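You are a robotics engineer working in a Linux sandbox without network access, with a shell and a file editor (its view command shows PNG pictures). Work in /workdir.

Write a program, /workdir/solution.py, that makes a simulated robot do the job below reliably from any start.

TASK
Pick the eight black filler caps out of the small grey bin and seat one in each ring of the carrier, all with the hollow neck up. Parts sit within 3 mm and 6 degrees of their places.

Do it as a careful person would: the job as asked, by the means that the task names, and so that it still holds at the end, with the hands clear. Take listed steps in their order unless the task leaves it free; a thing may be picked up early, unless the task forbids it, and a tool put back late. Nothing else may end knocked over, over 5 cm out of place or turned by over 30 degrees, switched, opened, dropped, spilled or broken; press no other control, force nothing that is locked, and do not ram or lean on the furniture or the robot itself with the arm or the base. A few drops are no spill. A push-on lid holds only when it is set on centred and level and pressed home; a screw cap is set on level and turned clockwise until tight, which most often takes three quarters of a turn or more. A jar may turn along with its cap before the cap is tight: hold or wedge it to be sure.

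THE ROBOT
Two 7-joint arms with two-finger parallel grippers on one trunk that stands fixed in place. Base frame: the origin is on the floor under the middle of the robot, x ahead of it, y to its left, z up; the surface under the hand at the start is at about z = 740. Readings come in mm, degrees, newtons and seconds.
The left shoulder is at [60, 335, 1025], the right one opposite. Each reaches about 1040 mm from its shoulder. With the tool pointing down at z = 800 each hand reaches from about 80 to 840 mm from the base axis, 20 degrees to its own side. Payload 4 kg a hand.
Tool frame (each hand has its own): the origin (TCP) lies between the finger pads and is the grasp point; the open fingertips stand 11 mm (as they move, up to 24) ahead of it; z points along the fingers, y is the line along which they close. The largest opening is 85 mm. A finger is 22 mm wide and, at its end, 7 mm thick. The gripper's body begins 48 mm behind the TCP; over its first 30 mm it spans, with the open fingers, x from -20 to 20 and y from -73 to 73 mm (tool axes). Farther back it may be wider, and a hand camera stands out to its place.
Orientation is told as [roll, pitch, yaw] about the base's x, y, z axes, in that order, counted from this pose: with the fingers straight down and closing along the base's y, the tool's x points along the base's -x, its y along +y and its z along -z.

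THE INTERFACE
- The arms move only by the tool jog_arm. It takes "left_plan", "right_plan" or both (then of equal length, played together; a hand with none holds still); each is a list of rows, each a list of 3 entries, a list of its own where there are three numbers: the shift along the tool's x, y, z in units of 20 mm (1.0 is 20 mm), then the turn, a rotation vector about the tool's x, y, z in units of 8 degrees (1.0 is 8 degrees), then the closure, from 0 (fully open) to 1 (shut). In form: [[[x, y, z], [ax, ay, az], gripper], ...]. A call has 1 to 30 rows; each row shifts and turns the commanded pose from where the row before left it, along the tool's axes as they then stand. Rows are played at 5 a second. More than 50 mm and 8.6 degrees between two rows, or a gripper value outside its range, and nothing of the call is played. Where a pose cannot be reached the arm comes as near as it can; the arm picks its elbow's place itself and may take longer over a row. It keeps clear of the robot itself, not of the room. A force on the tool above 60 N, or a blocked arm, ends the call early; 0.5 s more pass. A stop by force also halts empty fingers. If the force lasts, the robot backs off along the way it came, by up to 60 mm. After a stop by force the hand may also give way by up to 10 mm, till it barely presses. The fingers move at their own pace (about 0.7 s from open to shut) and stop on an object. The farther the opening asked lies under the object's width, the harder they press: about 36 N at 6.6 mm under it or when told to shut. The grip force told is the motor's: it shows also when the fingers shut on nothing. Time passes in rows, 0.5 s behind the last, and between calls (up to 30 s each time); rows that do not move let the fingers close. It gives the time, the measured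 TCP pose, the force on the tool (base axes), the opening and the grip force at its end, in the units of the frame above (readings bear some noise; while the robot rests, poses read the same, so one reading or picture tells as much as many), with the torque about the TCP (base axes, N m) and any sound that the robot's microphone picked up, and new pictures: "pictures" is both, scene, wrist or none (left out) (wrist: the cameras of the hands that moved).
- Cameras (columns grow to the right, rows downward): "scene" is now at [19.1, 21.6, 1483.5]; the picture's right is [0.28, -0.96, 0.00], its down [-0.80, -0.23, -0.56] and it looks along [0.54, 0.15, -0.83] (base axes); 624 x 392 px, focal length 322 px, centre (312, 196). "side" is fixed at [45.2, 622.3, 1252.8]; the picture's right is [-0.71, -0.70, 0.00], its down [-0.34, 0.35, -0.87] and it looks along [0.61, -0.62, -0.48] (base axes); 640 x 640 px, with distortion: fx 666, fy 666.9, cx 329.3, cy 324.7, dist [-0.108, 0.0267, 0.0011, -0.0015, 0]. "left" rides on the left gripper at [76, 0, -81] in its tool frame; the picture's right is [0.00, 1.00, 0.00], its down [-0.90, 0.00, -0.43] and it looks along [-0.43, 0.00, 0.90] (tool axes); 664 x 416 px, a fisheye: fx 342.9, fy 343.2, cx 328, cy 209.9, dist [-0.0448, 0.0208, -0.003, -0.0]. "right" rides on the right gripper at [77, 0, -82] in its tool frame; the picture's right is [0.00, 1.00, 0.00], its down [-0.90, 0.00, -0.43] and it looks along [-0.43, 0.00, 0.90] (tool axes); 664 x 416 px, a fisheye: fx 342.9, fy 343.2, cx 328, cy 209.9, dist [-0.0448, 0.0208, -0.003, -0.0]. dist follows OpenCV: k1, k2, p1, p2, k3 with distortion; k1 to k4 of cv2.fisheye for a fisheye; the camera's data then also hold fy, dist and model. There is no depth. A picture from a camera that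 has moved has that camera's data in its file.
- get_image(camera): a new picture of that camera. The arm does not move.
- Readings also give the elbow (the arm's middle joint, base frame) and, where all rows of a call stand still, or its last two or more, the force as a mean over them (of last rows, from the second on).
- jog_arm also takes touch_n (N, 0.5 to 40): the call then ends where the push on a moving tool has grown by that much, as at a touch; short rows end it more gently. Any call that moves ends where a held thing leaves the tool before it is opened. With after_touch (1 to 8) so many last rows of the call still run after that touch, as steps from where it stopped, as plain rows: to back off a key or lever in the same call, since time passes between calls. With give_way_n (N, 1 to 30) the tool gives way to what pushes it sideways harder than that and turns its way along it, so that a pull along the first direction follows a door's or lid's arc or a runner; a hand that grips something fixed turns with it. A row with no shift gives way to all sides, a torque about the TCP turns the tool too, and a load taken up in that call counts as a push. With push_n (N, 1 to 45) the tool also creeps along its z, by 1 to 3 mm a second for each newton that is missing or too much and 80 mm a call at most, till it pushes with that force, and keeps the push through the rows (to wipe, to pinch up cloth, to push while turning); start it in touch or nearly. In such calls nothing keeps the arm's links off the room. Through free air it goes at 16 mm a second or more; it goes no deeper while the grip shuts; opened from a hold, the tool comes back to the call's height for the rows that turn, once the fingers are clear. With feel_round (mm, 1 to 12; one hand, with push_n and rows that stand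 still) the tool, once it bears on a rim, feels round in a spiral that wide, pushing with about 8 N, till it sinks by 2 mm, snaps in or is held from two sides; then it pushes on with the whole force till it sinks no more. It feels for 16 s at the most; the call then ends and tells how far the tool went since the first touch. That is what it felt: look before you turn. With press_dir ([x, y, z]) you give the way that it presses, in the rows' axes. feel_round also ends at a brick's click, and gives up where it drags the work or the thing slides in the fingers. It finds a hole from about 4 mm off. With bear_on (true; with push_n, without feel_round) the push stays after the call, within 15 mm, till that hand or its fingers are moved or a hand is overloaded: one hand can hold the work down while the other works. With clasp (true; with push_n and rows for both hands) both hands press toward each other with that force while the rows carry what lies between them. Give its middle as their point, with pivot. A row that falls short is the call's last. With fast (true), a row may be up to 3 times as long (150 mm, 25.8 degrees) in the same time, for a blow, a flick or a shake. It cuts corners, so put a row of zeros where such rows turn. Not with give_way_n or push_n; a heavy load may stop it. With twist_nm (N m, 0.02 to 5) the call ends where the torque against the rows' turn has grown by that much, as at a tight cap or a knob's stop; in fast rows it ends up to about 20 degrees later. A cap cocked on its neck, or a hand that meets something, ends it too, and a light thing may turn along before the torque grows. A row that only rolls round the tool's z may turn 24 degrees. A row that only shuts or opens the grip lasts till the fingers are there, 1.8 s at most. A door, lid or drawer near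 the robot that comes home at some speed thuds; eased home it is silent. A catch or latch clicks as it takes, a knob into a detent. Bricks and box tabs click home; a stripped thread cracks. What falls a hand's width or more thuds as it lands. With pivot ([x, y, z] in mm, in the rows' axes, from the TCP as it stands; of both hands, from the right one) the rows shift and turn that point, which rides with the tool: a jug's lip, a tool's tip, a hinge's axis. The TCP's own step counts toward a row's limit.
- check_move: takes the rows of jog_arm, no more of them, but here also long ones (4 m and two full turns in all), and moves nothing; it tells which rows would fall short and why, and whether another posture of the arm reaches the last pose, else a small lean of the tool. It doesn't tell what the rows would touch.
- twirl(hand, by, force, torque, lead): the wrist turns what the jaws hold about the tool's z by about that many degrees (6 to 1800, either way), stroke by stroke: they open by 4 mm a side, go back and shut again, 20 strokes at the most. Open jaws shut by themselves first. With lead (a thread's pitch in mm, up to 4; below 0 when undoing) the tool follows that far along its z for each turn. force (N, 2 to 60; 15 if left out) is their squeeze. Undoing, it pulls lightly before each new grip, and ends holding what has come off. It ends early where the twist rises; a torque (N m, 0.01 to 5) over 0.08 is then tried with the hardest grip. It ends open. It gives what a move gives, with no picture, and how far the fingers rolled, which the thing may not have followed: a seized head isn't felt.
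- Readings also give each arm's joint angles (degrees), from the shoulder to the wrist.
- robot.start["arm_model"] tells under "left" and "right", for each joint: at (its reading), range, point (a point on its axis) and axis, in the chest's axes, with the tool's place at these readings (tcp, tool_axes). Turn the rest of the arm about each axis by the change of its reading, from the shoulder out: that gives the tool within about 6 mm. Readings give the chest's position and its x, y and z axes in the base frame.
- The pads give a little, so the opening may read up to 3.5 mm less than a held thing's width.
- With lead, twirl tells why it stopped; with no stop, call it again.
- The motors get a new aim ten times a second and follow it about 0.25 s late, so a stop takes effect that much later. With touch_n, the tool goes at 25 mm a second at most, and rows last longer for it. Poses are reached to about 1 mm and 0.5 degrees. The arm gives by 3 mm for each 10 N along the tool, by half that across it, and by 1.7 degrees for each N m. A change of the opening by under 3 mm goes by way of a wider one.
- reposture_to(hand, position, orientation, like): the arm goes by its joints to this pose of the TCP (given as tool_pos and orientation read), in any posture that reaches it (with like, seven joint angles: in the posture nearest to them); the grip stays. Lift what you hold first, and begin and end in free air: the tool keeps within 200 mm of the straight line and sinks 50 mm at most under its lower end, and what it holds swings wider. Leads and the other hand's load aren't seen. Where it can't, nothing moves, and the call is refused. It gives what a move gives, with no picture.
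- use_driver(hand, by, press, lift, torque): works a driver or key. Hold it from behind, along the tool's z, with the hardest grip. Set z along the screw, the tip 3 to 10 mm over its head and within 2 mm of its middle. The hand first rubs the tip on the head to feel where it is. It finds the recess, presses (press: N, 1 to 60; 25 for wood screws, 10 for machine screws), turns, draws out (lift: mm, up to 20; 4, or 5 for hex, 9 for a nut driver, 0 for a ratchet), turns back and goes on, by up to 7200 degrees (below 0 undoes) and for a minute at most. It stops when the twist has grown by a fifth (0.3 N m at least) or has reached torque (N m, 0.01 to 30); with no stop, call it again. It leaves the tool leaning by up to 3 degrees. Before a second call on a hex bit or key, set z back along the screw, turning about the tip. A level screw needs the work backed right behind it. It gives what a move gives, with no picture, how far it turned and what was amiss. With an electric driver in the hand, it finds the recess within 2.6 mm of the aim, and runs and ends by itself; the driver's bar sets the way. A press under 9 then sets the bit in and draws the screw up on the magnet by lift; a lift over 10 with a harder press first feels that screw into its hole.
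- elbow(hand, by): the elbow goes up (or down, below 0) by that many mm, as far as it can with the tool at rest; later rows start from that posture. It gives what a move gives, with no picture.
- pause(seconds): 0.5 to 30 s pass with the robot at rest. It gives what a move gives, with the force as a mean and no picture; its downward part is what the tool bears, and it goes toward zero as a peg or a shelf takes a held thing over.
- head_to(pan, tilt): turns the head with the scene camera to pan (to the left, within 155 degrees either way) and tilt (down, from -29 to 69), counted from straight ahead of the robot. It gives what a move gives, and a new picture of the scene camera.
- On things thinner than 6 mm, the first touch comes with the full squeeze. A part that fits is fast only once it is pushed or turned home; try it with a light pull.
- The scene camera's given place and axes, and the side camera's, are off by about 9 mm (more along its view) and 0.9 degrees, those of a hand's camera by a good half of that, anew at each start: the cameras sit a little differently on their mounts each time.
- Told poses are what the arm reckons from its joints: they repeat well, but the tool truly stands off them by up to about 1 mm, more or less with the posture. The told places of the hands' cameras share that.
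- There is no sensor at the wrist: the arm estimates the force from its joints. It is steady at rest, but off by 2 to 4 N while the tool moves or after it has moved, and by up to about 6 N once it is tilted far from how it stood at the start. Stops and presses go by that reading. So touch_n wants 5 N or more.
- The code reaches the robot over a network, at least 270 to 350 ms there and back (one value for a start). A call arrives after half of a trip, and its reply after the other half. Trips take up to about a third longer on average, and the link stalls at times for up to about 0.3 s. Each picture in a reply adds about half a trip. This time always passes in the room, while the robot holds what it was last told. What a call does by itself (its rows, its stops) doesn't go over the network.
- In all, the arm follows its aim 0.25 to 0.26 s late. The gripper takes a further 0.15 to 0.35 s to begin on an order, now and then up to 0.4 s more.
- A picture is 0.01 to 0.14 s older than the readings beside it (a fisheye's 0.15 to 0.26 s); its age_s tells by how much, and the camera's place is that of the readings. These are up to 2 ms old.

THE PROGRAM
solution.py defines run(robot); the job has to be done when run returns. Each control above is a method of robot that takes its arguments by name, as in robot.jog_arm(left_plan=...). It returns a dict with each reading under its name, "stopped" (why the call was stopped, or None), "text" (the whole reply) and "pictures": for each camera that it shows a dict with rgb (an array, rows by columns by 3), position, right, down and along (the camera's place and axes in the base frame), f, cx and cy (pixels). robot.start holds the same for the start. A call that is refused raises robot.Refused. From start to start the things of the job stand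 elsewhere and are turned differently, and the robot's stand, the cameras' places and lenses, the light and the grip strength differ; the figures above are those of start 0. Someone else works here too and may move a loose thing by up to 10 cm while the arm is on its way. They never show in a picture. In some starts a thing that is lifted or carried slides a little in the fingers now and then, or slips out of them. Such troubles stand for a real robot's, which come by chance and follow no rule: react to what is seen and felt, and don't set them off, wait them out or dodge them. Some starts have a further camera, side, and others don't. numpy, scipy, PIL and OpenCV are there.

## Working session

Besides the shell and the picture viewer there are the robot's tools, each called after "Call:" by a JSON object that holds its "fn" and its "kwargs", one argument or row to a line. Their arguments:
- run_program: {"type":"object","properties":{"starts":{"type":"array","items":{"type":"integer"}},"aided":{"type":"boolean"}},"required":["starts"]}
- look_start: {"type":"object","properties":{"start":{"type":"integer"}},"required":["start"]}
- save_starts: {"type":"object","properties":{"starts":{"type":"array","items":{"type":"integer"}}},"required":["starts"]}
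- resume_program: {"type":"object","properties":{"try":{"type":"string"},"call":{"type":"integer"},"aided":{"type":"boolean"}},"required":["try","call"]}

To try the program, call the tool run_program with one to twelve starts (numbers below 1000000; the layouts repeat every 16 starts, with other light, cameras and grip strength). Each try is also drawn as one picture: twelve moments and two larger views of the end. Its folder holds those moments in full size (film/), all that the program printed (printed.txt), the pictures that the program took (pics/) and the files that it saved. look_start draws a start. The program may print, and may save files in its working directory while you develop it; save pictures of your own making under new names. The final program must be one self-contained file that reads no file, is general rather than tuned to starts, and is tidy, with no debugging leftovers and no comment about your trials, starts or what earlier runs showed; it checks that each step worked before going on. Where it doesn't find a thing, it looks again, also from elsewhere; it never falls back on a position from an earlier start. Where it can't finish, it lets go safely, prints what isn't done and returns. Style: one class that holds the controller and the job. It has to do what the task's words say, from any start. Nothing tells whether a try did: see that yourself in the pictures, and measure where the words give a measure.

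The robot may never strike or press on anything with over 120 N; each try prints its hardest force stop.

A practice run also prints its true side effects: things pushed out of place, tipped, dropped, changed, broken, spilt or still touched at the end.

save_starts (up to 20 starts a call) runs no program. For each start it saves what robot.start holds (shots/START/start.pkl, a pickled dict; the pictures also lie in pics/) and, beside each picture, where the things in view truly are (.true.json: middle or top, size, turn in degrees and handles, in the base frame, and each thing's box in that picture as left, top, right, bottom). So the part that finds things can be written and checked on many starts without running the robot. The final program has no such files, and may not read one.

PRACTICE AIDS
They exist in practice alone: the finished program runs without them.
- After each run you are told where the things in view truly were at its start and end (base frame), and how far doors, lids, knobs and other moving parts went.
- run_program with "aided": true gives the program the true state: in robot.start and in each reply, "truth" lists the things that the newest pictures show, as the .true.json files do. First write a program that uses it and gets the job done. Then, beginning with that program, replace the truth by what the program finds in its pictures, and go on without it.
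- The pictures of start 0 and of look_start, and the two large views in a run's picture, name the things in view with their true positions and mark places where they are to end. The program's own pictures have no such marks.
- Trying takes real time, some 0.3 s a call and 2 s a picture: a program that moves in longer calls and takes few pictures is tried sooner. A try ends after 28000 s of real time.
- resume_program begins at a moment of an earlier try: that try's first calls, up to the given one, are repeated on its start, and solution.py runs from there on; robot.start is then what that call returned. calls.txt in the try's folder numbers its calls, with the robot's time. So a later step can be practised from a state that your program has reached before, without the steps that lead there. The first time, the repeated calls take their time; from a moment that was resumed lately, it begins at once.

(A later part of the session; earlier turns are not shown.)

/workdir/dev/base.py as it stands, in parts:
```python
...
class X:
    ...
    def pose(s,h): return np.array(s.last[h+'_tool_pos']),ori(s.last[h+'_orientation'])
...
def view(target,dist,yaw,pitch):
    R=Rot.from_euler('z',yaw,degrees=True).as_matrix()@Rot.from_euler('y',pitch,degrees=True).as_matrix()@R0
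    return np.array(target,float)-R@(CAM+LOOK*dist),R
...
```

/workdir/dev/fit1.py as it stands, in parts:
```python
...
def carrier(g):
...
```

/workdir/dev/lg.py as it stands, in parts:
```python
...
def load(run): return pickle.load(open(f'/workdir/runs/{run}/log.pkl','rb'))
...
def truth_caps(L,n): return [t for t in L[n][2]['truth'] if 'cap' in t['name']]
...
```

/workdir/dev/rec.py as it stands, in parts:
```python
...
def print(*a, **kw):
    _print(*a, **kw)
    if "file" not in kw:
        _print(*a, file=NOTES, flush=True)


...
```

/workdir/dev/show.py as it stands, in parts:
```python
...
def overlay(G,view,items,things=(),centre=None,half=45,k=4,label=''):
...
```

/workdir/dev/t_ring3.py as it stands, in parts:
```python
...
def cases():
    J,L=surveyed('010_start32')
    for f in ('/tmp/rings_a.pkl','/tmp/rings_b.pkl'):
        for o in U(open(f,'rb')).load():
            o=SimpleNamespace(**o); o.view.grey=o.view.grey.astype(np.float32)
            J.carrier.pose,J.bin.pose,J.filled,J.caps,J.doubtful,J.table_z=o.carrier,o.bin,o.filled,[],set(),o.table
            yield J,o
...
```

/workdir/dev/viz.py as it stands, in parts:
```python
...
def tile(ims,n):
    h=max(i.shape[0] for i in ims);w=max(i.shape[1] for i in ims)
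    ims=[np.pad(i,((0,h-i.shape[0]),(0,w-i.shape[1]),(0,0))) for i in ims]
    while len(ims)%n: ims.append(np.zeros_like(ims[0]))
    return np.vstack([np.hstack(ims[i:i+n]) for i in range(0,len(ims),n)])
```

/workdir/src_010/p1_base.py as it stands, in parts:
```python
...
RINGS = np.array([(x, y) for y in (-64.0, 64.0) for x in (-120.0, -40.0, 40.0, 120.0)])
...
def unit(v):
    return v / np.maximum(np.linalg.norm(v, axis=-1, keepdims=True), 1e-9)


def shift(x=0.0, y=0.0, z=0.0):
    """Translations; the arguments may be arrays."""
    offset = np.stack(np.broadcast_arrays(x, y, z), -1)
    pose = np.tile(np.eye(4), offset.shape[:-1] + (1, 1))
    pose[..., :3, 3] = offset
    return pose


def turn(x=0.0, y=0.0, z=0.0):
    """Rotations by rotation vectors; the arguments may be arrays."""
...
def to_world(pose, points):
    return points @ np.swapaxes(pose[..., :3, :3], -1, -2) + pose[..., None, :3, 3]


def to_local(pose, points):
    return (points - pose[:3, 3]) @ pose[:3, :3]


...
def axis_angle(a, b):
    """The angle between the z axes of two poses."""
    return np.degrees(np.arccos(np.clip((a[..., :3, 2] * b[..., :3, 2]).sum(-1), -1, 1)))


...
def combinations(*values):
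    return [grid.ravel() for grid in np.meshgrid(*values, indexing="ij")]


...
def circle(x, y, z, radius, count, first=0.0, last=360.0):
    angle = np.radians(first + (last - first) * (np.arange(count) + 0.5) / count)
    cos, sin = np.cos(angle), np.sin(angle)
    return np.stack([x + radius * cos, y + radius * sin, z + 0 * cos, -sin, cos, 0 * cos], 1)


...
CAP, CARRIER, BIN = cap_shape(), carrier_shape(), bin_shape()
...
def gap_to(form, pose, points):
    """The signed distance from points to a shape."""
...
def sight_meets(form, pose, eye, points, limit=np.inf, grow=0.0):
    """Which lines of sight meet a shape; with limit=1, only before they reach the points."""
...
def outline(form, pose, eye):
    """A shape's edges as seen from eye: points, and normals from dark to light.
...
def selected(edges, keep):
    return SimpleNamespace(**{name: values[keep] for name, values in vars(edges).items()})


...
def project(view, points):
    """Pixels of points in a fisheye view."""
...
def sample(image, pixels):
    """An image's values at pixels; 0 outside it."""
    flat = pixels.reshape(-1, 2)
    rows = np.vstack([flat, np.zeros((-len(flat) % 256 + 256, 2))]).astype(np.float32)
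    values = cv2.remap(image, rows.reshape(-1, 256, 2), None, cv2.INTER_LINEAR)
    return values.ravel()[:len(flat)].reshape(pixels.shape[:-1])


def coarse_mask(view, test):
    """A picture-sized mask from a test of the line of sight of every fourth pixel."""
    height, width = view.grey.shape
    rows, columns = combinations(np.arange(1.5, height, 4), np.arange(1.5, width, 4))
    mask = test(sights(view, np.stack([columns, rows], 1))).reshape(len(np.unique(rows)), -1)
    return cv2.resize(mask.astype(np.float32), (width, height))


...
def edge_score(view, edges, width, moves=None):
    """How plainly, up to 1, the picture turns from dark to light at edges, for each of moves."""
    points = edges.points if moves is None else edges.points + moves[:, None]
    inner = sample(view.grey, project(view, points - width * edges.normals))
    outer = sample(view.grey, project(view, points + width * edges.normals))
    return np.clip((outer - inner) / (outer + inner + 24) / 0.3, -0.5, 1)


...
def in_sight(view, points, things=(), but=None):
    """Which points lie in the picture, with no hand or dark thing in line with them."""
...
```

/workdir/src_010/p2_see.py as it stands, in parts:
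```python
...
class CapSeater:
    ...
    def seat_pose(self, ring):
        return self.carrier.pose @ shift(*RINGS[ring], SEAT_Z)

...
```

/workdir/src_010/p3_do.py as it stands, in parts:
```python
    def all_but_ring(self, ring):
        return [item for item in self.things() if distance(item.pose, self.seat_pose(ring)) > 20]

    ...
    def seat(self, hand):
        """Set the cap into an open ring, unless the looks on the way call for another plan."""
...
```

Call:
{"fn": "save_starts", "kwargs": {
  "starts": [120,121,122,123,124,125,126,127,128,129,130,131,132,133,134,135,136,137,138,139]
}}

```text
shots/120: start.pkl, pics/000_scene.true.json, pics/000_right.true.json, pics/000_left.true.json, pics/000_side.true.json
shots/121: start.pkl, pics/000_scene.true.json, pics/000_right.true.json, pics/000_left.true.json, pics/000_side.true.json
shots/122: start.pkl, pics/000_scene.true.json, pics/000_right.true.json, pics/000_left.true.json, pics/000_side.true.json
shots/123: start.pkl, pics/000_scene.true.json, pics/000_right.true.json, pics/000_left.true.json, pics/000_side.true.json
shots/124: start.pkl, pics/000_scene.true.json, pics/000_right.true.json, pics/000_left.true.json, pics/000_side.true.json
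shots/125: start.pkl, pics/000_scene.true.json, pics/000_right.true.json, pics/000_left.true.json, pics/000_side.true.json
shots/126: start.pkl, pics/000_scene.true.json, pics/000_right.true.json, pics/000_left.true.json, pics/000_side.true.json
shots/127: start.pkl, pics/000_scene.true.json, pics/000_right.true.json, pics/000_left.true.json, pics/000_side.true.json
shots/128: start.pkl, pics/000_scene.true.json, pics/000_right.true.json, pics/000_left.true.json, pics/000_side.true.json
shots/129: start.pkl, pics/000_scene.true.json, pics/000_right.true.json, pics/000_left.true.json, pics/000_side.true.json
shots/130: start.pkl, pics/000_scene.true.json, pics/000_right.true.json, pics/000_left.true.json, pics/000_side.true.json
shots/131: start.pkl, pics/000_scene.true.json, pics/000_right.true.json, pics/000_left.true.json, pics/000_side.true.json
shots/132: start.pkl, pics/000_scene.true.json, pics/000_right.true.json, pics/000_left.true.json, pics/000_side.true.json
shots/133: start.pkl, pics/000_scene.true.json, pics/000_right.true.json, pics/000_left.true.json, pics/000_side.true.json
shots/134: start.pkl, pics/000_scene.true.json, pics/000_right.true.json, pics/000_left.true.json, pics/000_side.true.json
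shots/135: start.pkl, pics/000_scene.true.json, pics/000_right.true.json, pics/000_left.true.json, pics/000_side.true.json
shots/136: start.pkl, pics/000_scene.true.json, pics/000_right.true.json, pics/000_left.true.json, pics/000_side.true.json
shots/137: start.pkl, pics/000_scene.true.json, pics/000_right.true.json, pics/000_left.true.json, pics/000_side.true.json
shots/138: start.pkl, pics/000_scene.true.json, pics/000_right.true.json, pics/000_left.true.json, pics/000_side.true.json
shots/139: start.pkl, pics/000_scene.true.json, pics/000_right.true.json, pics/000_left.true.json, pics/000_side.true.json
```

Call:
{"fn": "save_starts", "kwargs": {
  "starts": [140,141,142,143,144,145,146,147,148,149,150,151,152,153,154,155,156,157,158,159]
}}

```text
shots/140: start.pkl, pics/000_scene.true.json, pics/000_right.true.json, pics/000_left.true.json, pics/000_side.true.json
shots/141: start.pkl, pics/000_scene.true.json, pics/000_right.true.json, pics/000_left.true.json, pics/000_side.true.json
shots/142: start.pkl, pics/000_scene.true.json, pics/000_right.true.json, pics/000_left.true.json, pics/000_side.true.json
shots/143: start.pkl, pics/000_scene.true.json, pics/000_right.true.json, pics/000_left.true.json, pics/000_side.true.json
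shots/144: start.pkl, pics/000_scene.true.json, pics/000_right.true.json, pics/000_left.true.json, pics/000_side.true.json
shots/145: start.pkl, pics/000_scene.true.json, pics/000_right.true.json, pics/000_left.true.json, pics/000_side.true.json
shots/146: start.pkl, pics/000_scene.true.json, pics/000_right.true.json, pics/000_left.true.json, pics/000_side.true.json
shots/147: start.pkl, pics/000_scene.true.json, pics/000_right.true.json, pics/000_left.true.json, pics/000_side.true.json
shots/148: start.pkl, pics/000_scene.true.json, pics/000_right.true.json, pics/000_left.true.json, pics/000_side.true.json
shots/149: start.pkl, pics/000_scene.true.json, pics/000_right.true.json, pics/000_left.true.json, pics/000_side.true.json
shots/150: start.pkl, pics/000_scene.true.json, pics/000_right.true.json, pics/000_left.true.json, pics/000_side.true.json
shots/151: start.pkl, pics/000_scene.true.json, pics/000_right.true.json, pics/000_left.true.json, pics/000_side.true.json
shots/152: start.pkl, pics/000_scene.true.json, pics/000_right.true.json, pics/000_left.true.json, pics/000_side.true.json
shots/153: start.pkl, pics/000_scene.true.json, pics/000_right.true.json, pics/000_left.true.json, pics/000_side.true.json
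shots/154: start.pkl, pics/000_scene.true.json, pics/000_right.true.json, pics/000_left.true.json, pics/000_side.true.json
shots/155: start.pkl, pics/000_scene.true.json, pics/000_right.true.json, pics/000_left.true.json, pics/000_side.true.json
shots/156: start.pkl, pics/000_scene.true.json, pics/000_right.true.json, pics/000_left.true.json, pics/000_side.true.json
shots/157: start.pkl, pics/000_scene.true.json, pics/000_right.true.json, pics/000_left.true.json, pics/000_side.true.json
shots/158: start.pkl, pics/000_scene.true.json, pics/000_right.true.json, pics/000_left.true.json, pics/000_side.true.json
shots/159: start.pkl, pics/000_scene.true.json, pics/000_right.true.json, pics/000_left.true.json, pics/000_side.true.json
```

```bash
cd /workdir && cat > /tmp/a.py <<'E'
import pickle,numpy as np,cv2,sys
sys.path.insert(0,'dev'); from viz import tile
R=[]
for s in list(range(16))+list(range(100,160)):
    S=pickle.load(open(f'shots/{s}/start.pkl','rb'))
    for h in ('left','right'):
        im=np.asarray(S['pictures'][h]['rgb']); g=im.mean(2)
        R.append((np.percentile(g,80),(im.max(2)>=252).mean(),(im.min(2)>=252).mean(),s,h,cv2.resize(im,None,fx=.5,fy=.5,interpolation=cv2.INTER_AREA)))
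R.sort(key=lambda r:-r[0])
print([(r[3],r[4][0],int(r[0]),round(float(r[1]),2),round(float(r[2]),2)) for r in R[:24]])
print([(r[3],r[4][0],int(r[0])) for r in R[-10:]]); print(np.percentile([r[0] for r in R],[5,25,50,75,95]))
ims=[]
for r in R[:12]+R[-4:]:
    im=np.ascontiguousarray(r[5][...,::-1]); cv2.putText(im,f'{r[3]} {r[4]} {r[0]:.0f}',(3,14),0,.5,(0,0,255),1); ims.append(im)
cv2.imwrite('v/a.png',tile(ims,4))
E
python3 /tmp/a.py
```

```text
[(120, 'l', 255, 0.64, 0.56), (116, 'l', 254, 0.55, 0.3), (15, 'r', 251, 0.31, 0.16), (123, 'l', 250, 0.34, 0.15), (2, 'r', 249, 0.41, 0.07), (144, 'l', 247, 0.31, 0.13), (118, 'l', 238, 0.15, 0.03), (149, 'r', 236, 0.15, 0.02), (11, 'r', 234, 0.16, 0.01), (123, 'r', 231, 0.12, 0.01), (2, 'l', 230, 0.09, 0.0), (146, 'l', 230, 0.03, 0.0), (142, 'l', 229, 0.07, 0.03), (148, 'l', 225, 0.01, 0.01), (106, 'r', 224, 0.01, 0.0), (149, 'l', 224, 0.03, 0.0), (106, 'l', 224, 0.03, 0.0), (120, 'r', 220, 0.01, 0.0), (103, 'l', 219, 0.03, 0.01), (115, 'l', 218, 0.03, 0.0), (121, 'l', 218, 0.04, 0.01), (105, 'l', 217, 0.02, 0.0), (158, 'l', 216, 0.02, 0.0), (146, 'r', 215, 0.01, 0.01)]
[(5, 'r', 163), (101, 'l', 162), (132, 'r', 162), (119, 'r', 160), (157, 'r', 157), (111, 'r', 156), (143, 'r', 146), (154, 'r', 144), (136, 'r', 140), (3, 'r', 138)]
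[162.36666667 181.58333333 193.         206.5        235.23333333]
```

View /workdir/v/a.png

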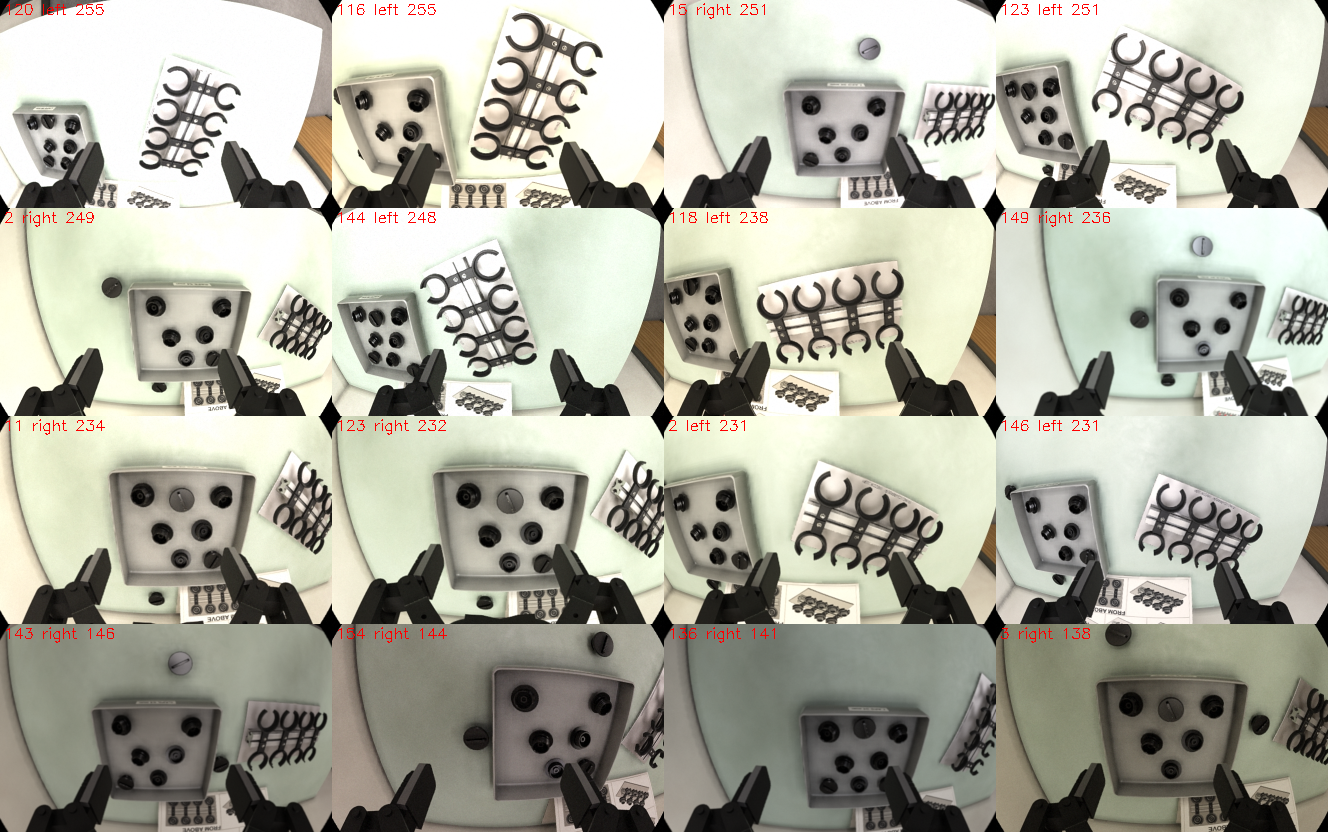

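```bash
cd /workdir && cat > dev/drops.py <<'E'
exec(open('/workdir/dev/lg.py').read())
import re
for run in sys.argv[1:]:
    L=load(run); notes=open(f'runs/{run}/notes.txt').read()
    im=[n for n,e in enumerate(L) if e[0]=='get_image' and not isinstance(e[2],str)]
    car=[t for n in im for t in L[n][2]['truth'] if 'carrier' in t['name']][0]; C=shift(*car['centre'][:2],740)@turn(z=car['yaw'])
    b=[t for n in im for t in L[n][2]['truth'] if 'bin' in t['name']][0]
    ds=[(int(m[1]),m[2]) for m in re.finditer(r'#(\d+)\] DROP at (.*)',notes)]
    for n,txt in ds:
        before=[t for k in im if k<=n for t in truth_caps(L,k)]; new={}
        for k in [k for k in im if k>n][:2]:
            for t in truth_caps(L,k):
                l=to_local(C,np.array(t['centre'],float))
                if min(np.linalg.norm(np.array(t['centre'])-u['centre']) for u in before)>5:
                    r=np.linalg.norm(RINGS-l[:2],axis=1); r2=np.linalg.norm(RINGS-l[1::-1],axis=1)
                    where='bin' if np.abs(np.array(t['centre'][:2])-b['centre'][:2]).max()<150 else 'carrier %s ring dist %.0f/%.0f'%(l,r.min(),r2.min()) if np.abs(l[:2]).max()<175 else 'table'
                    new[tuple(np.round(np.array(t['centre'])/5))]=f"{t['centre']} t{t['tilt']} {where}"
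        print(run[4:],n,txt,'->',' | '.join(new.values()))
E
python3 dev/drops.py $(cd runs; ls -d 010*)
```

```text
start32 65 [648.9 155.8 884.6] 38.2 -> [648.0, 178.0, 809.0] t139 carrier [ 39.5 -62.3  69. ] ring dist 2/33
start32 132 [615.2 -41.  893.2] 38.2 -> [578.0, -47.0, 762.0] t162 bin
start33 145 [453.1  -0.8 920.5] 38.2 -> [430.0, 35.0, 757.0] t162 table
start33 200 [ 674.7 -235.3  864.8] 53.8 -> [555.0, -186.0, 762.0] t180 bin
start33 263 [ 434.6 -231.3  923. ] 38.2 -> [259.0, -379.0, 23.0] t67 table
start40 67 [644.7 255.6 884. ] 38.2 -> [656.0, 263.0, 806.0] t160 carrier [74.9 21.8 66. ] ring dist 55/21
start40 97 [655.8 143.7 877.2] 38.2 -> [674.0, 163.0, 797.0] t140 carrier [121.3 -68.5  57. ] ring dist 5/64
start40 137 [752.4 -86.7 880.7] 38.2 -> [705.0, -72.0, 762.0] t162 bin
start40 183 [493.4 -68.  896.8] 53.8 -> [376.0, -27.0, 757.0] t162 table
start42 108 [652.8 -64.3 882.7] 38.2 -> [616.0, -13.0, 762.0] t162 bin
start42 130 [628.7  34.9 879.8] 38.2 -> [620.0, 83.0, 757.0] t180 carrier [ 144.  -123.9   17. ] ring dist 65/80
start42 177 [450.9 -96.2 910.5] 53.8 -> [409.0, -46.0, 757.0] t0 table | [332.0, -256.0, 763.0] t67 table
start42 204 [383.9 -46.4 907.5] 53.8 -> [377.0, -109.0, 763.0] t67 table
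start43 64 [653.  201.7 883.7] 38.2 -> [636.0, 247.0, 808.0] t108 carrier [ 42.8 -60.4  68. ] ring dist 5/29
start45 42 [693.7 314.7 882.6] 38.2 -> [707.0, 353.0, 808.0] t101 carrier [-38.5 -66.3  68. ] ring dist 3/37
start46 86 [ 534.9 -114.   894.1] 38.2 -> [522.0, -35.0, 757.0] t162 carrier [-132.9  147.2   17. ] ring dist 84/74
start46 113 [ 544.4 -137.6  887.6] 38.2 -> [516.0, -56.0, 763.0] t67 carrier [-146.3  164.4   23. ] ring dist 104/94 | [523.0, -17.0, 757.0] t162 carrier [-118.9  135.8   17. ] ring dist 72/57
start46 143 [551.8  48.7 883.9] 38.2 -> [509.0, -57.0, 763.0] t67 carrier [-143.   170.6   23. ] ring dist 109/94 | [531.0, 90.0, 808.0] t109 carrier [-37.   66.4  68. ] ring dist 4/38
start47 45 [566.1  72.  896.3] 38.2 -> [510.0, 52.0, 757.0] t162 table
start47 125 [635.9 268.7 884.8] 38.2 -> [627.0, 290.0, 803.0] t180 carrier [ 39.9 -64.7  63. ] ring dist 1/35
start47 198 [455.1 219.6 912. ] 38.2 -> [261.0, 226.0, 757.0] t162 table
start47 246 [431.2 105.4 902.5] 38.2 -> [550.0, 34.0, 757.0] t162 table
```

```bash
cd /workdir && cat > dev/t_on2.py <<'E'
exec(open('/workdir/dev/t_ring3.py').read().split("if __name__")[0])
def groups():
    last=None; cur=[]; seen=set()
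    for J,o in cases():
        good=o.tilt>=176 and np.linalg.norm(o.off)<4.5
        if good or np.linalg.norm(o.off)>20: continue
        key=(o.run,o.ring)
        if key!=last: cur=[]
        last=key; cur.append(o)
        if key not in seen and (len(cur)==3 or o.run=='010_start32'): seen.add(key); yield J,o,[c.view for c in cur]
E
cat > /tmp/a.py <<'E'
exec(open('/workdir/dev/t_on2.py').read())
def unexplained(view, things):
    light = view.grey > 0.4 * np.percentile(view.grey, 80)
    return np.where(light, -2, coarse_mask(view, lambda points: in_sight(view, points, things))).astype(np.float32)
def covered(view, image, pose, offsets):
    x, y = combinations(*[np.arange(-30, 31, 3.0)] * 2)
    sight=unit(pose[:3,3]-view.pose[:3,3]); a=unit(np.cross(sight,view.pose[:3,1])); b=np.cross(sight,a)
    points = pose[:3, 3] + np.outer(x,a)+np.outer(y,b)
    points = points[sight_meets(CAP, pose, view.pose[:3, 3], points)]
    edges=outline(CAP,pose,view.pose[:3,3]); edges=selected(edges,edges.inside)
    return sample(image, project(view, points + offsets[:, None])).sum(1), edge_score(view,edges,1.8,offsets).sum(1) if len(edges.points) else np.zeros(len(offsets))
ims=[]
for J,o,views in groups():
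    t0=time.time(); things=J.all_but_ring(o.ring); seat=J.seat_pose(o.ring)
    images=[unexplained(v,things) for v in views]
    x,y=combinations(*[np.arange(-180,181,20.)]*2); k=np.hypot(x,y)<=120
    poses=seat@turn(x[k],y[k]); offsets=np.transpose(combinations(*[np.arange(-9,10,3.)]*3))
    for step in (8,4,2,0):
        R=[]
        for p in poses:
            c=np.sum([covered(v,im,p,offsets) for v,im in zip(views,images)],0); s=c[0]+1.5*c[1]; i=s.argmax()
            R.append((s[i],c[0,i],c[1,i],shift(*offsets[i])@p))
        R.sort(key=lambda r:-r[0]); best=R[0][3]
        if step==8: print('  ',[(int(r[0]),int(axis_angle(r[3],best))) for r in R[:6]])
        poses=best@turn(*combinations(*[np.arange(-2,3)*step]*2)); offsets=np.transpose(combinations(*[np.arange(-2,3)*step/5]*3))
    print(o.run,o.ring,len(views),'true',o.tilt,o.off,'got',round(180-axis_angle(best,seat)),to_local(seat,best[:3,3]),np.array(R[0][:3]),'t%.1f'%(time.time()-t0))
    for v in views:
        im=show.overlay(G,v,[],centre=seat[:3,3],half=70,k=1.5); c=project(v,seat[None,:3,3])[0].astype(int)-70
        for p in project(v,outline(CAP,best,v.pose[:3,3]).points): cv2.circle(im,tuple(int(a) for a in (p-c)*1.5),1,(0,0,255),-1)
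        ims.append(im)
    ims+=[np.zeros((5,5,3),np.uint8)]*(3-len(views))
cv2.imwrite('v/a.png',tile(ims,6))
E
python3 /tmp/a.py
```

```text
   [(191, 0), (185, 18), (182, 27), (177, 20), (174, 27), (173, 36)]
010_start32 2 1 true 139 [-0.1  1.7  5.8] got 151 [  4.7   7.8 -14.6] [221.8 137.3  56.3] t1.1
   [(538, 0), (533, 19), (517, 27), (499, 18), (482, 27), (478, 18)]
010_start40 4 3 true 140 [-1.   3.7 -5.3] got 139 [ 0.   4.  -6.4] [620.5 394.6 150.6] t3.0
   [(338, 0), (322, 18), (316, 18), (313, 23), (311, 23), (308, 18)]
010_start43 2 3 true 108 [3.1 3.3 4.8] got 126 [  4.    9.3 -12.2] [353.8 293.4  40.3] t2.7
   [(418, 0), (404, 16), (383, 18), (372, 36), (370, 21), (368, 28)]
010_start45 1 3 true 101 [ 1.6 -2.6  3.9] got 113 [ 5.4 -0.8 -9.4] [442.1 358.   56.1] t2.7
   [(313, 0), (309, 18), (308, 18), (298, 38), (296, 23), (280, 36)]
010_start46 5 3 true 109 [2.9 2.8 5.3] got 129 [10.9  1.4 -6.4] [337.3 276.3  40.7] t2.5
```

View /workdir/v/a.png

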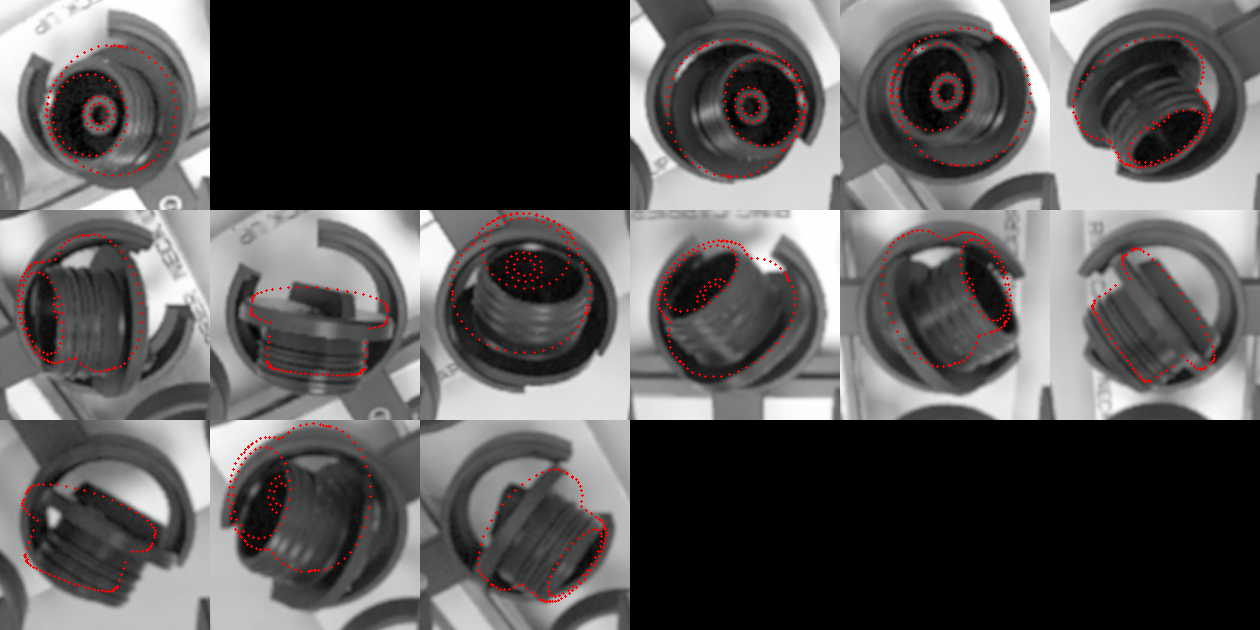

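```bash
cd /workdir && cat > /tmp/a.py <<'E'
exec(open('/workdir/dev/t_on2.py').read())
W=[float(a) for a in sys.argv[1:4]]
def unexplained(view, things):
    light = view.grey > 0.4 * np.percentile(view.grey, 80)
    return np.where(light, -2, coarse_mask(view, lambda points: in_sight(view, points, things))).astype(np.float32)
def covered(view, image, pose, offsets):
    x, y = combinations(*[np.arange(-30, 31, 3.0)] * 2)
    sight=unit(pose[:3,3]-view.pose[:3,3]); a=unit(np.cross(sight,view.pose[:3,1])); b=np.cross(sight,a)
    points = pose[:3, 3] + np.outer(x,a)+np.outer(y,b)
    points = points[sight_meets(CAP, pose, view.pose[:3, 3], points)]
    edges=outline(CAP,pose,view.pose[:3,3]); edges=selected(edges,edges.trust<1)
    area=(170/np.linalg.norm(pose[:3,3]+offsets-view.pose[:3,3],axis=1))**2
    return area*sample(image, project(view, points + offsets[:, None])).sum(1), edge_score(view,edges,1.8,offsets).sum(1) if len(edges.points) else np.zeros(len(offsets))
ims=[]
for J,o,views in groups():
    t0=time.time(); things=J.all_but_ring(o.ring); seat=J.seat_pose(o.ring)
    images=[unexplained(v,things) for v in views]
    solid=to_world(J.carrier.pose,np.vstack(CARRIER.edges)[:,:3]); solid=solid[np.linalg.norm(solid-seat[:3,3],axis=1)<45]
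    x,y=combinations(*[np.arange(-180,181,20.)]*2); k=np.hypot(x,y)<=120
    poses=seat@turn(x[k],y[k]); offsets=np.transpose(combinations(*[np.arange(-9,10,3.)]*3))
    for step in (8,4,2,0):
        R=[]
        for p in poses:
            c=np.sum([covered(v,im,p,offsets) for v,im in zip(views,images)],0)
            pen=np.maximum(-gap_to(CAP,p,solid-offsets[:,None]),0).sum(1)
            s=c[0]+W[0]*c[1]-W[1]*pen; i=s.argmax()
            R.append((s[i],c[0,i],c[1,i],pen[i],shift(*offsets[i])@p))
        R.sort(key=lambda r:-r[0]); best=R[0][4]
        poses=best@turn(*combinations(*[np.arange(-2,3)*step]*2)); offsets=np.transpose(combinations(*[np.arange(-2,3)*step/5]*3))
    print(o.run,o.ring,len(views),'true',o.tilt,o.off,'got',round(180-axis_angle(best,seat)),to_local(seat,best[:3,3]),np.array(R[0][:4]),'t%.1f'%(time.time()-t0))
    for v in views:
        im=show.overlay(G,v,[],centre=seat[:3,3],half=70,k=1.5); c=project(v,seat[None,:3,3])[0].astype(int)-70
        for p in project(v,outline(CAP,best,v.pose[:3,3]).points): cv2.circle(im,tuple(int(a) for a in (p-c)*1.5),1,(0,0,255),-1)
        ims.append(im)
    ims+=[np.zeros((5,5,3),np.uint8)]*(3-len(views))
cv2.imwrite('v/a.png',tile(ims,6))
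E
for w in "2 1" "5 0" "10 3" "5 2"; do echo $w; python3 /tmp/a.py $w; done
```

```text
2 1
010_start32 2 1 true 139 [-0.1  1.7  5.8] got 140 [-2.3  2.2  5.8] [161.5  97.5  32.    0. ] t1.7
010_start40 4 3 true 140 [-1.   3.7 -5.3] got 139 [-0.   4.2 -5.2] [491.4 300.   95.8   0.2] t3.7
010_start43 2 3 true 108 [3.1 3.3 4.8] got 119 [4.4 6.6 2.8] [345.2 230.5  60.    5.4] t3.5
010_start45 1 3 true 101 [ 1.6 -2.6  3.9] got 101 [ 1.9 -1.3  2.6] [374.3 264.5  55.6   1.3] t3.8
010_start46 5 3 true 109 [2.9 2.8 5.3] got 138 [7.5 0.5 2.2] [281.8 197.5  46.1   7.8] t3.6
5 0
010_start32 2 1 true 139 [-0.1  1.7  5.8] got 140 [-2.3  2.2  5.8] [257.5  97.5  32.    0. ] t1.7
010_start40 4 3 true 140 [-1.   3.7 -5.3] got 138 [ 1.4  2.9 -4.2] [777.5 300.1  95.5   1.5] t3.9
010_start43 2 3 true 108 [3.1 3.3 4.8] got 119 [4.4 6.6 2. ] [533.  230.3  60.5   8.3] t3.4
010_start45 1 3 true 101 [ 1.6 -2.6  3.9] got 113 [ 6.4 -0.8 -4.2] [545.1 259.1  57.2  19. ] t3.3
010_start46 5 3 true 109 [2.9 2.8 5.3] got 137 [10.3  2.6 -5. ] [464.7 191.9  54.6  25.7] t3.0
10 3
010_start32 2 1 true 139 [-0.1  1.7  5.8] got 140 [-2.3  2.2  5.8] [417.5  97.5  32.    0. ] t1.6
010_start40 4 3 true 140 [-1.   3.7 -5.3] got 139 [ 0.8  3.6 -4.6] [1254.1  298.    95.7    0.4] t3.3
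010_start43 2 3 true 108 [3.1 3.3 4.8] got 140 [7.7 3.7 9. ] [664.  167.2  51.1   4.8] t3.3
010_start45 1 3 true 101 [ 1.6 -2.6  3.9] got 111 [ 5.7 -1.9  0.6] [809.3 249.6  58.5   8.4] t3.5
010_start46 5 3 true 109 [2.9 2.8 5.3] got 137 [6.3 4.3 4. ] [691.7 162.5  54.    3.6] t3.5
5 2
010_start32 2 1 true 139 [-0.1  1.7  5.8] got 140 [-2.3  2.2  5.8] [257.5  97.5  32.    0. ] t1.8
010_start40 4 3 true 140 [-1.   3.7 -5.3] got 138 [ 0.9  3.2 -5.4] [776.1 301.   95.5   1.2] t3.6
010_start43 2 3 true 108 [3.1 3.3 4.8] got 118 [5.3 5.7 3.6] [522.3 227.6  60.2   3.1] t3.5
010_start45 1 3 true 101 [ 1.6 -2.6  3.9] got 111 [ 5.7 -1.9  0.6] [525.3 249.6  58.5   8.4] t3.4
010_start46 5 3 true 109 [2.9 2.8 5.3] got 138 [7.4 3.  3.2] [427.8 180.5  52.5   7.7] t3.2
```

View /workdir/v/a.png

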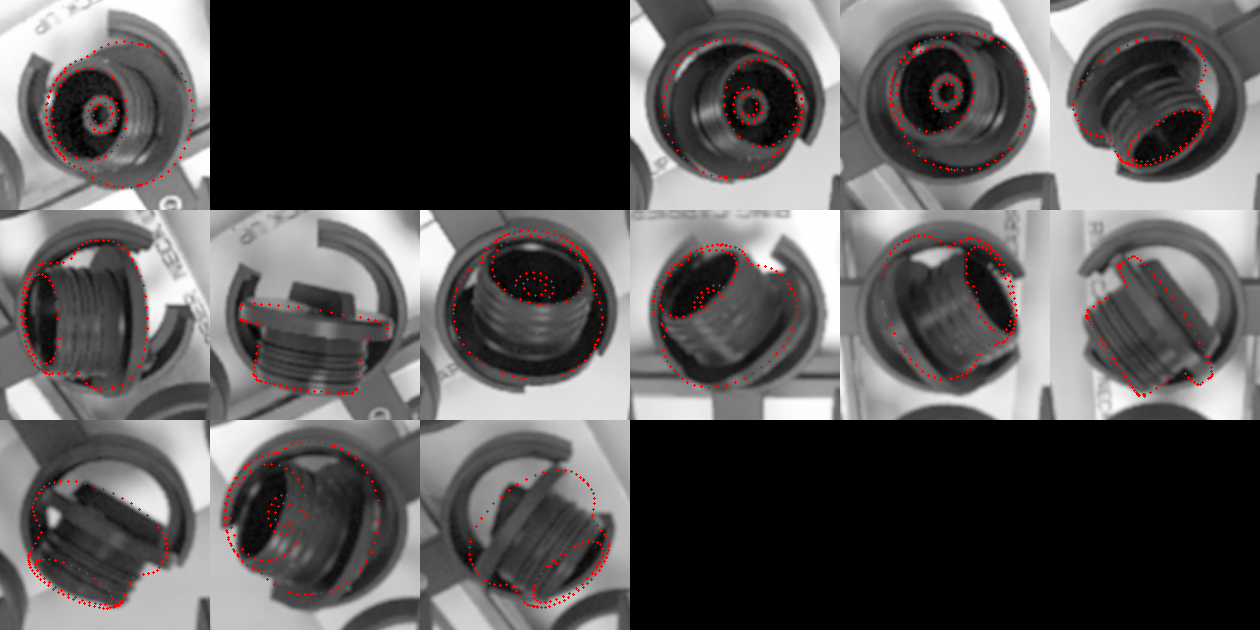

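```bash
cd /workdir && sed -i 's/edge_score(view,edges,1.8,offsets).sum(1)/(edge_score(view,edges,1.8,offsets)-W[2]).sum(1)/; s/np.where(light, -2,/np.where(light, -W[3],/; s/sys.argv\[1:4\]/sys.argv[1:5]/' /tmp/a.py; (for w in "3 1 .4 2" "6 1 .4 3" "3 2 .5 4"; do echo $w; python3 /tmp/a.py $w; done > /tmp/s1.txt &) ; for w in "6 2 .6 2" "3 1 .3 4" "4 1.5 .4 3"; do echo $w; python3 /tmp/a.py $w; done; sleep 3; cat /tmp/s1.txt
```

```text
6 2 .6 2
010_start32 2 1 true 139 [-0.1  1.7  5.8] got 140 [-2.3  2.2  5.8] [174.3  97.5  12.8   0. ] t1.5
010_start40 4 3 true 140 [-1.   3.7 -5.3] got 138 [ 0.9  3.2 -5.4] [526.  301.   37.9   1.2] t3.4
010_start43 2 3 true 108 [3.1 3.3 4.8] got 119 [4.9 5.9 3.4] [351.  228.7  21.6   3.6] t3.6
010_start45 1 3 true 101 [ 1.6 -2.6  3.9] got 111 [ 5.7 -1.9  0.6] [353.3 249.6  20.1   8.4] t3.7
010_start46 5 3 true 109 [2.9 2.8 5.3] got 109 [3.1 1.5 3.8] [272.8 215.3   9.8   0.5] t3.6
3 1 .3 4
010_start32 2 1 true 139 [-0.1  1.7  5.8] got 139 [-2.1  2.8  4.6] [164.3  97.1  22.4   0. ] t1.9
010_start40 4 3 true 140 [-1.   3.7 -5.3] got 138 [ 0.8  2.8 -5.2] [494.  296.7  66.5   2.2] t3.7
010_start43 2 3 true 108 [3.1 3.3 4.8] got 119 [5.  5.7 3.2] [337.8 220.4  40.3   3.3] t3.4
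010_start45 1 3 true 101 [ 1.6 -2.6  3.9] got 101 [ 1.7 -1.3  2.2] [366.1 257.8  36.6   1.4] t3.3
010_start46 5 3 true 109 [2.9 2.8 5.3] got 108 [3.5 1.7 3.8] [269.1 214.3  18.7   1.1] t3.3
4 1.5 .4 3
010_start32 2 1 true 139 [-0.1  1.7  5.8] got 140 [-2.3  2.2  5.8] [174.   97.2  19.2   0. ] t1.9
010_start40 4 3 true 140 [-1.   3.7 -5.3] got 138 [ 0.9  3.2 -5.4] [524.3 297.7  57.1   1.2] t3.6
010_start43 2 3 true 108 [3.1 3.3 4.8] got 118 [5.3 5.7 3.6] [355.3 221.6  34.6   3.1] t3.6
010_start45 1 3 true 101 [ 1.6 -2.6  3.9] got 101 [ 1.7 -1.3  3. ] [382.8 263.3  30.3   1. ] t3.4
010_start46 5 3 true 109 [2.9 2.8 5.3] got 108 [3.5 1.7 3.6] [276.2 217.2  15.3   1.6] t3.4
3 1 .4 2
010_start32 2 1 true 139 [-0.1  1.7  5.8] got 140 [-2.3  2.2  5.8] [155.1  97.5  19.2   0. ] t1.6
010_start40 4 3 true 140 [-1.   3.7 -5.3] got 138 [ 0.9  3.2 -5.4] [471.1 301.   57.1   1.2] t3.5
010_start43 2 3 true 108 [3.1 3.3 4.8] got 119 [4.4 6.6 2.8] [328.4 230.5  34.4   5.4] t3.6
010_start45 1 3 true 101 [ 1.6 -2.6  3.9] got 110 [ 5.3 -1.8 -0.2] [340.3 249.2  32.8   7.3] t3.7
010_start46 5 3 true 109 [2.9 2.8 5.3] got 109 [2.5 1.4 2.4] [264.3 219.8  15.1   0.9] t3.6
6 1 .4 3
010_start32 2 1 true 139 [-0.1  1.7  5.8] got 140 [-2.3  2.2  5.8] [212.4  97.2  19.2   0. ] t2.0
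010_start40 4 3 true 140 [-1.   3.7 -5.3] got 137 [ 1.3  3.3 -4.6] [637.7 294.7  57.3   0.9] t3.8
010_start43 2 3 true 108 [3.1 3.3 4.8] got 119 [4.4 6.6 2.4] [427.3 225.   34.8   6.4] t3.4
010_start45 1 3 true 101 [ 1.6 -2.6  3.9] got 111 [ 5.3 -1.8 -0.6] [428.6 243.2  32.3   8.5] t3.4
010_start46 5 3 true 109 [2.9 2.8 5.3] got 109 [3.1 1.5 3.8] [306.7 210.2  16.2   0.5] t3.3
3 2 .5 4
010_start32 2 1 true 139 [-0.1  1.7  5.8] got 140 [-2.2  2.6  5. ] [145.  97.  16.   0.] t1.7
010_start40 4 3 true 140 [-1.   3.7 -5.3] got 139 [-0.   4.2 -4.8] [435.1 292.1  47.7   0. ] t3.7
010_start43 2 3 true 108 [3.1 3.3 4.8] got 115 [3.9 6.1 3.6] [296.  226.6  24.6   2.1] t3.4
010_start45 1 3 true 101 [ 1.6 -2.6  3.9] got 100 [ 1.4 -1.6  4.4] [333.6 260.7  24.3   0. ] t3.4
010_start46 5 3 true 109 [2.9 2.8 5.3] got 108 [3.5 1.7 3.6] [248.1 214.9  12.1   1.6] t3.3
```

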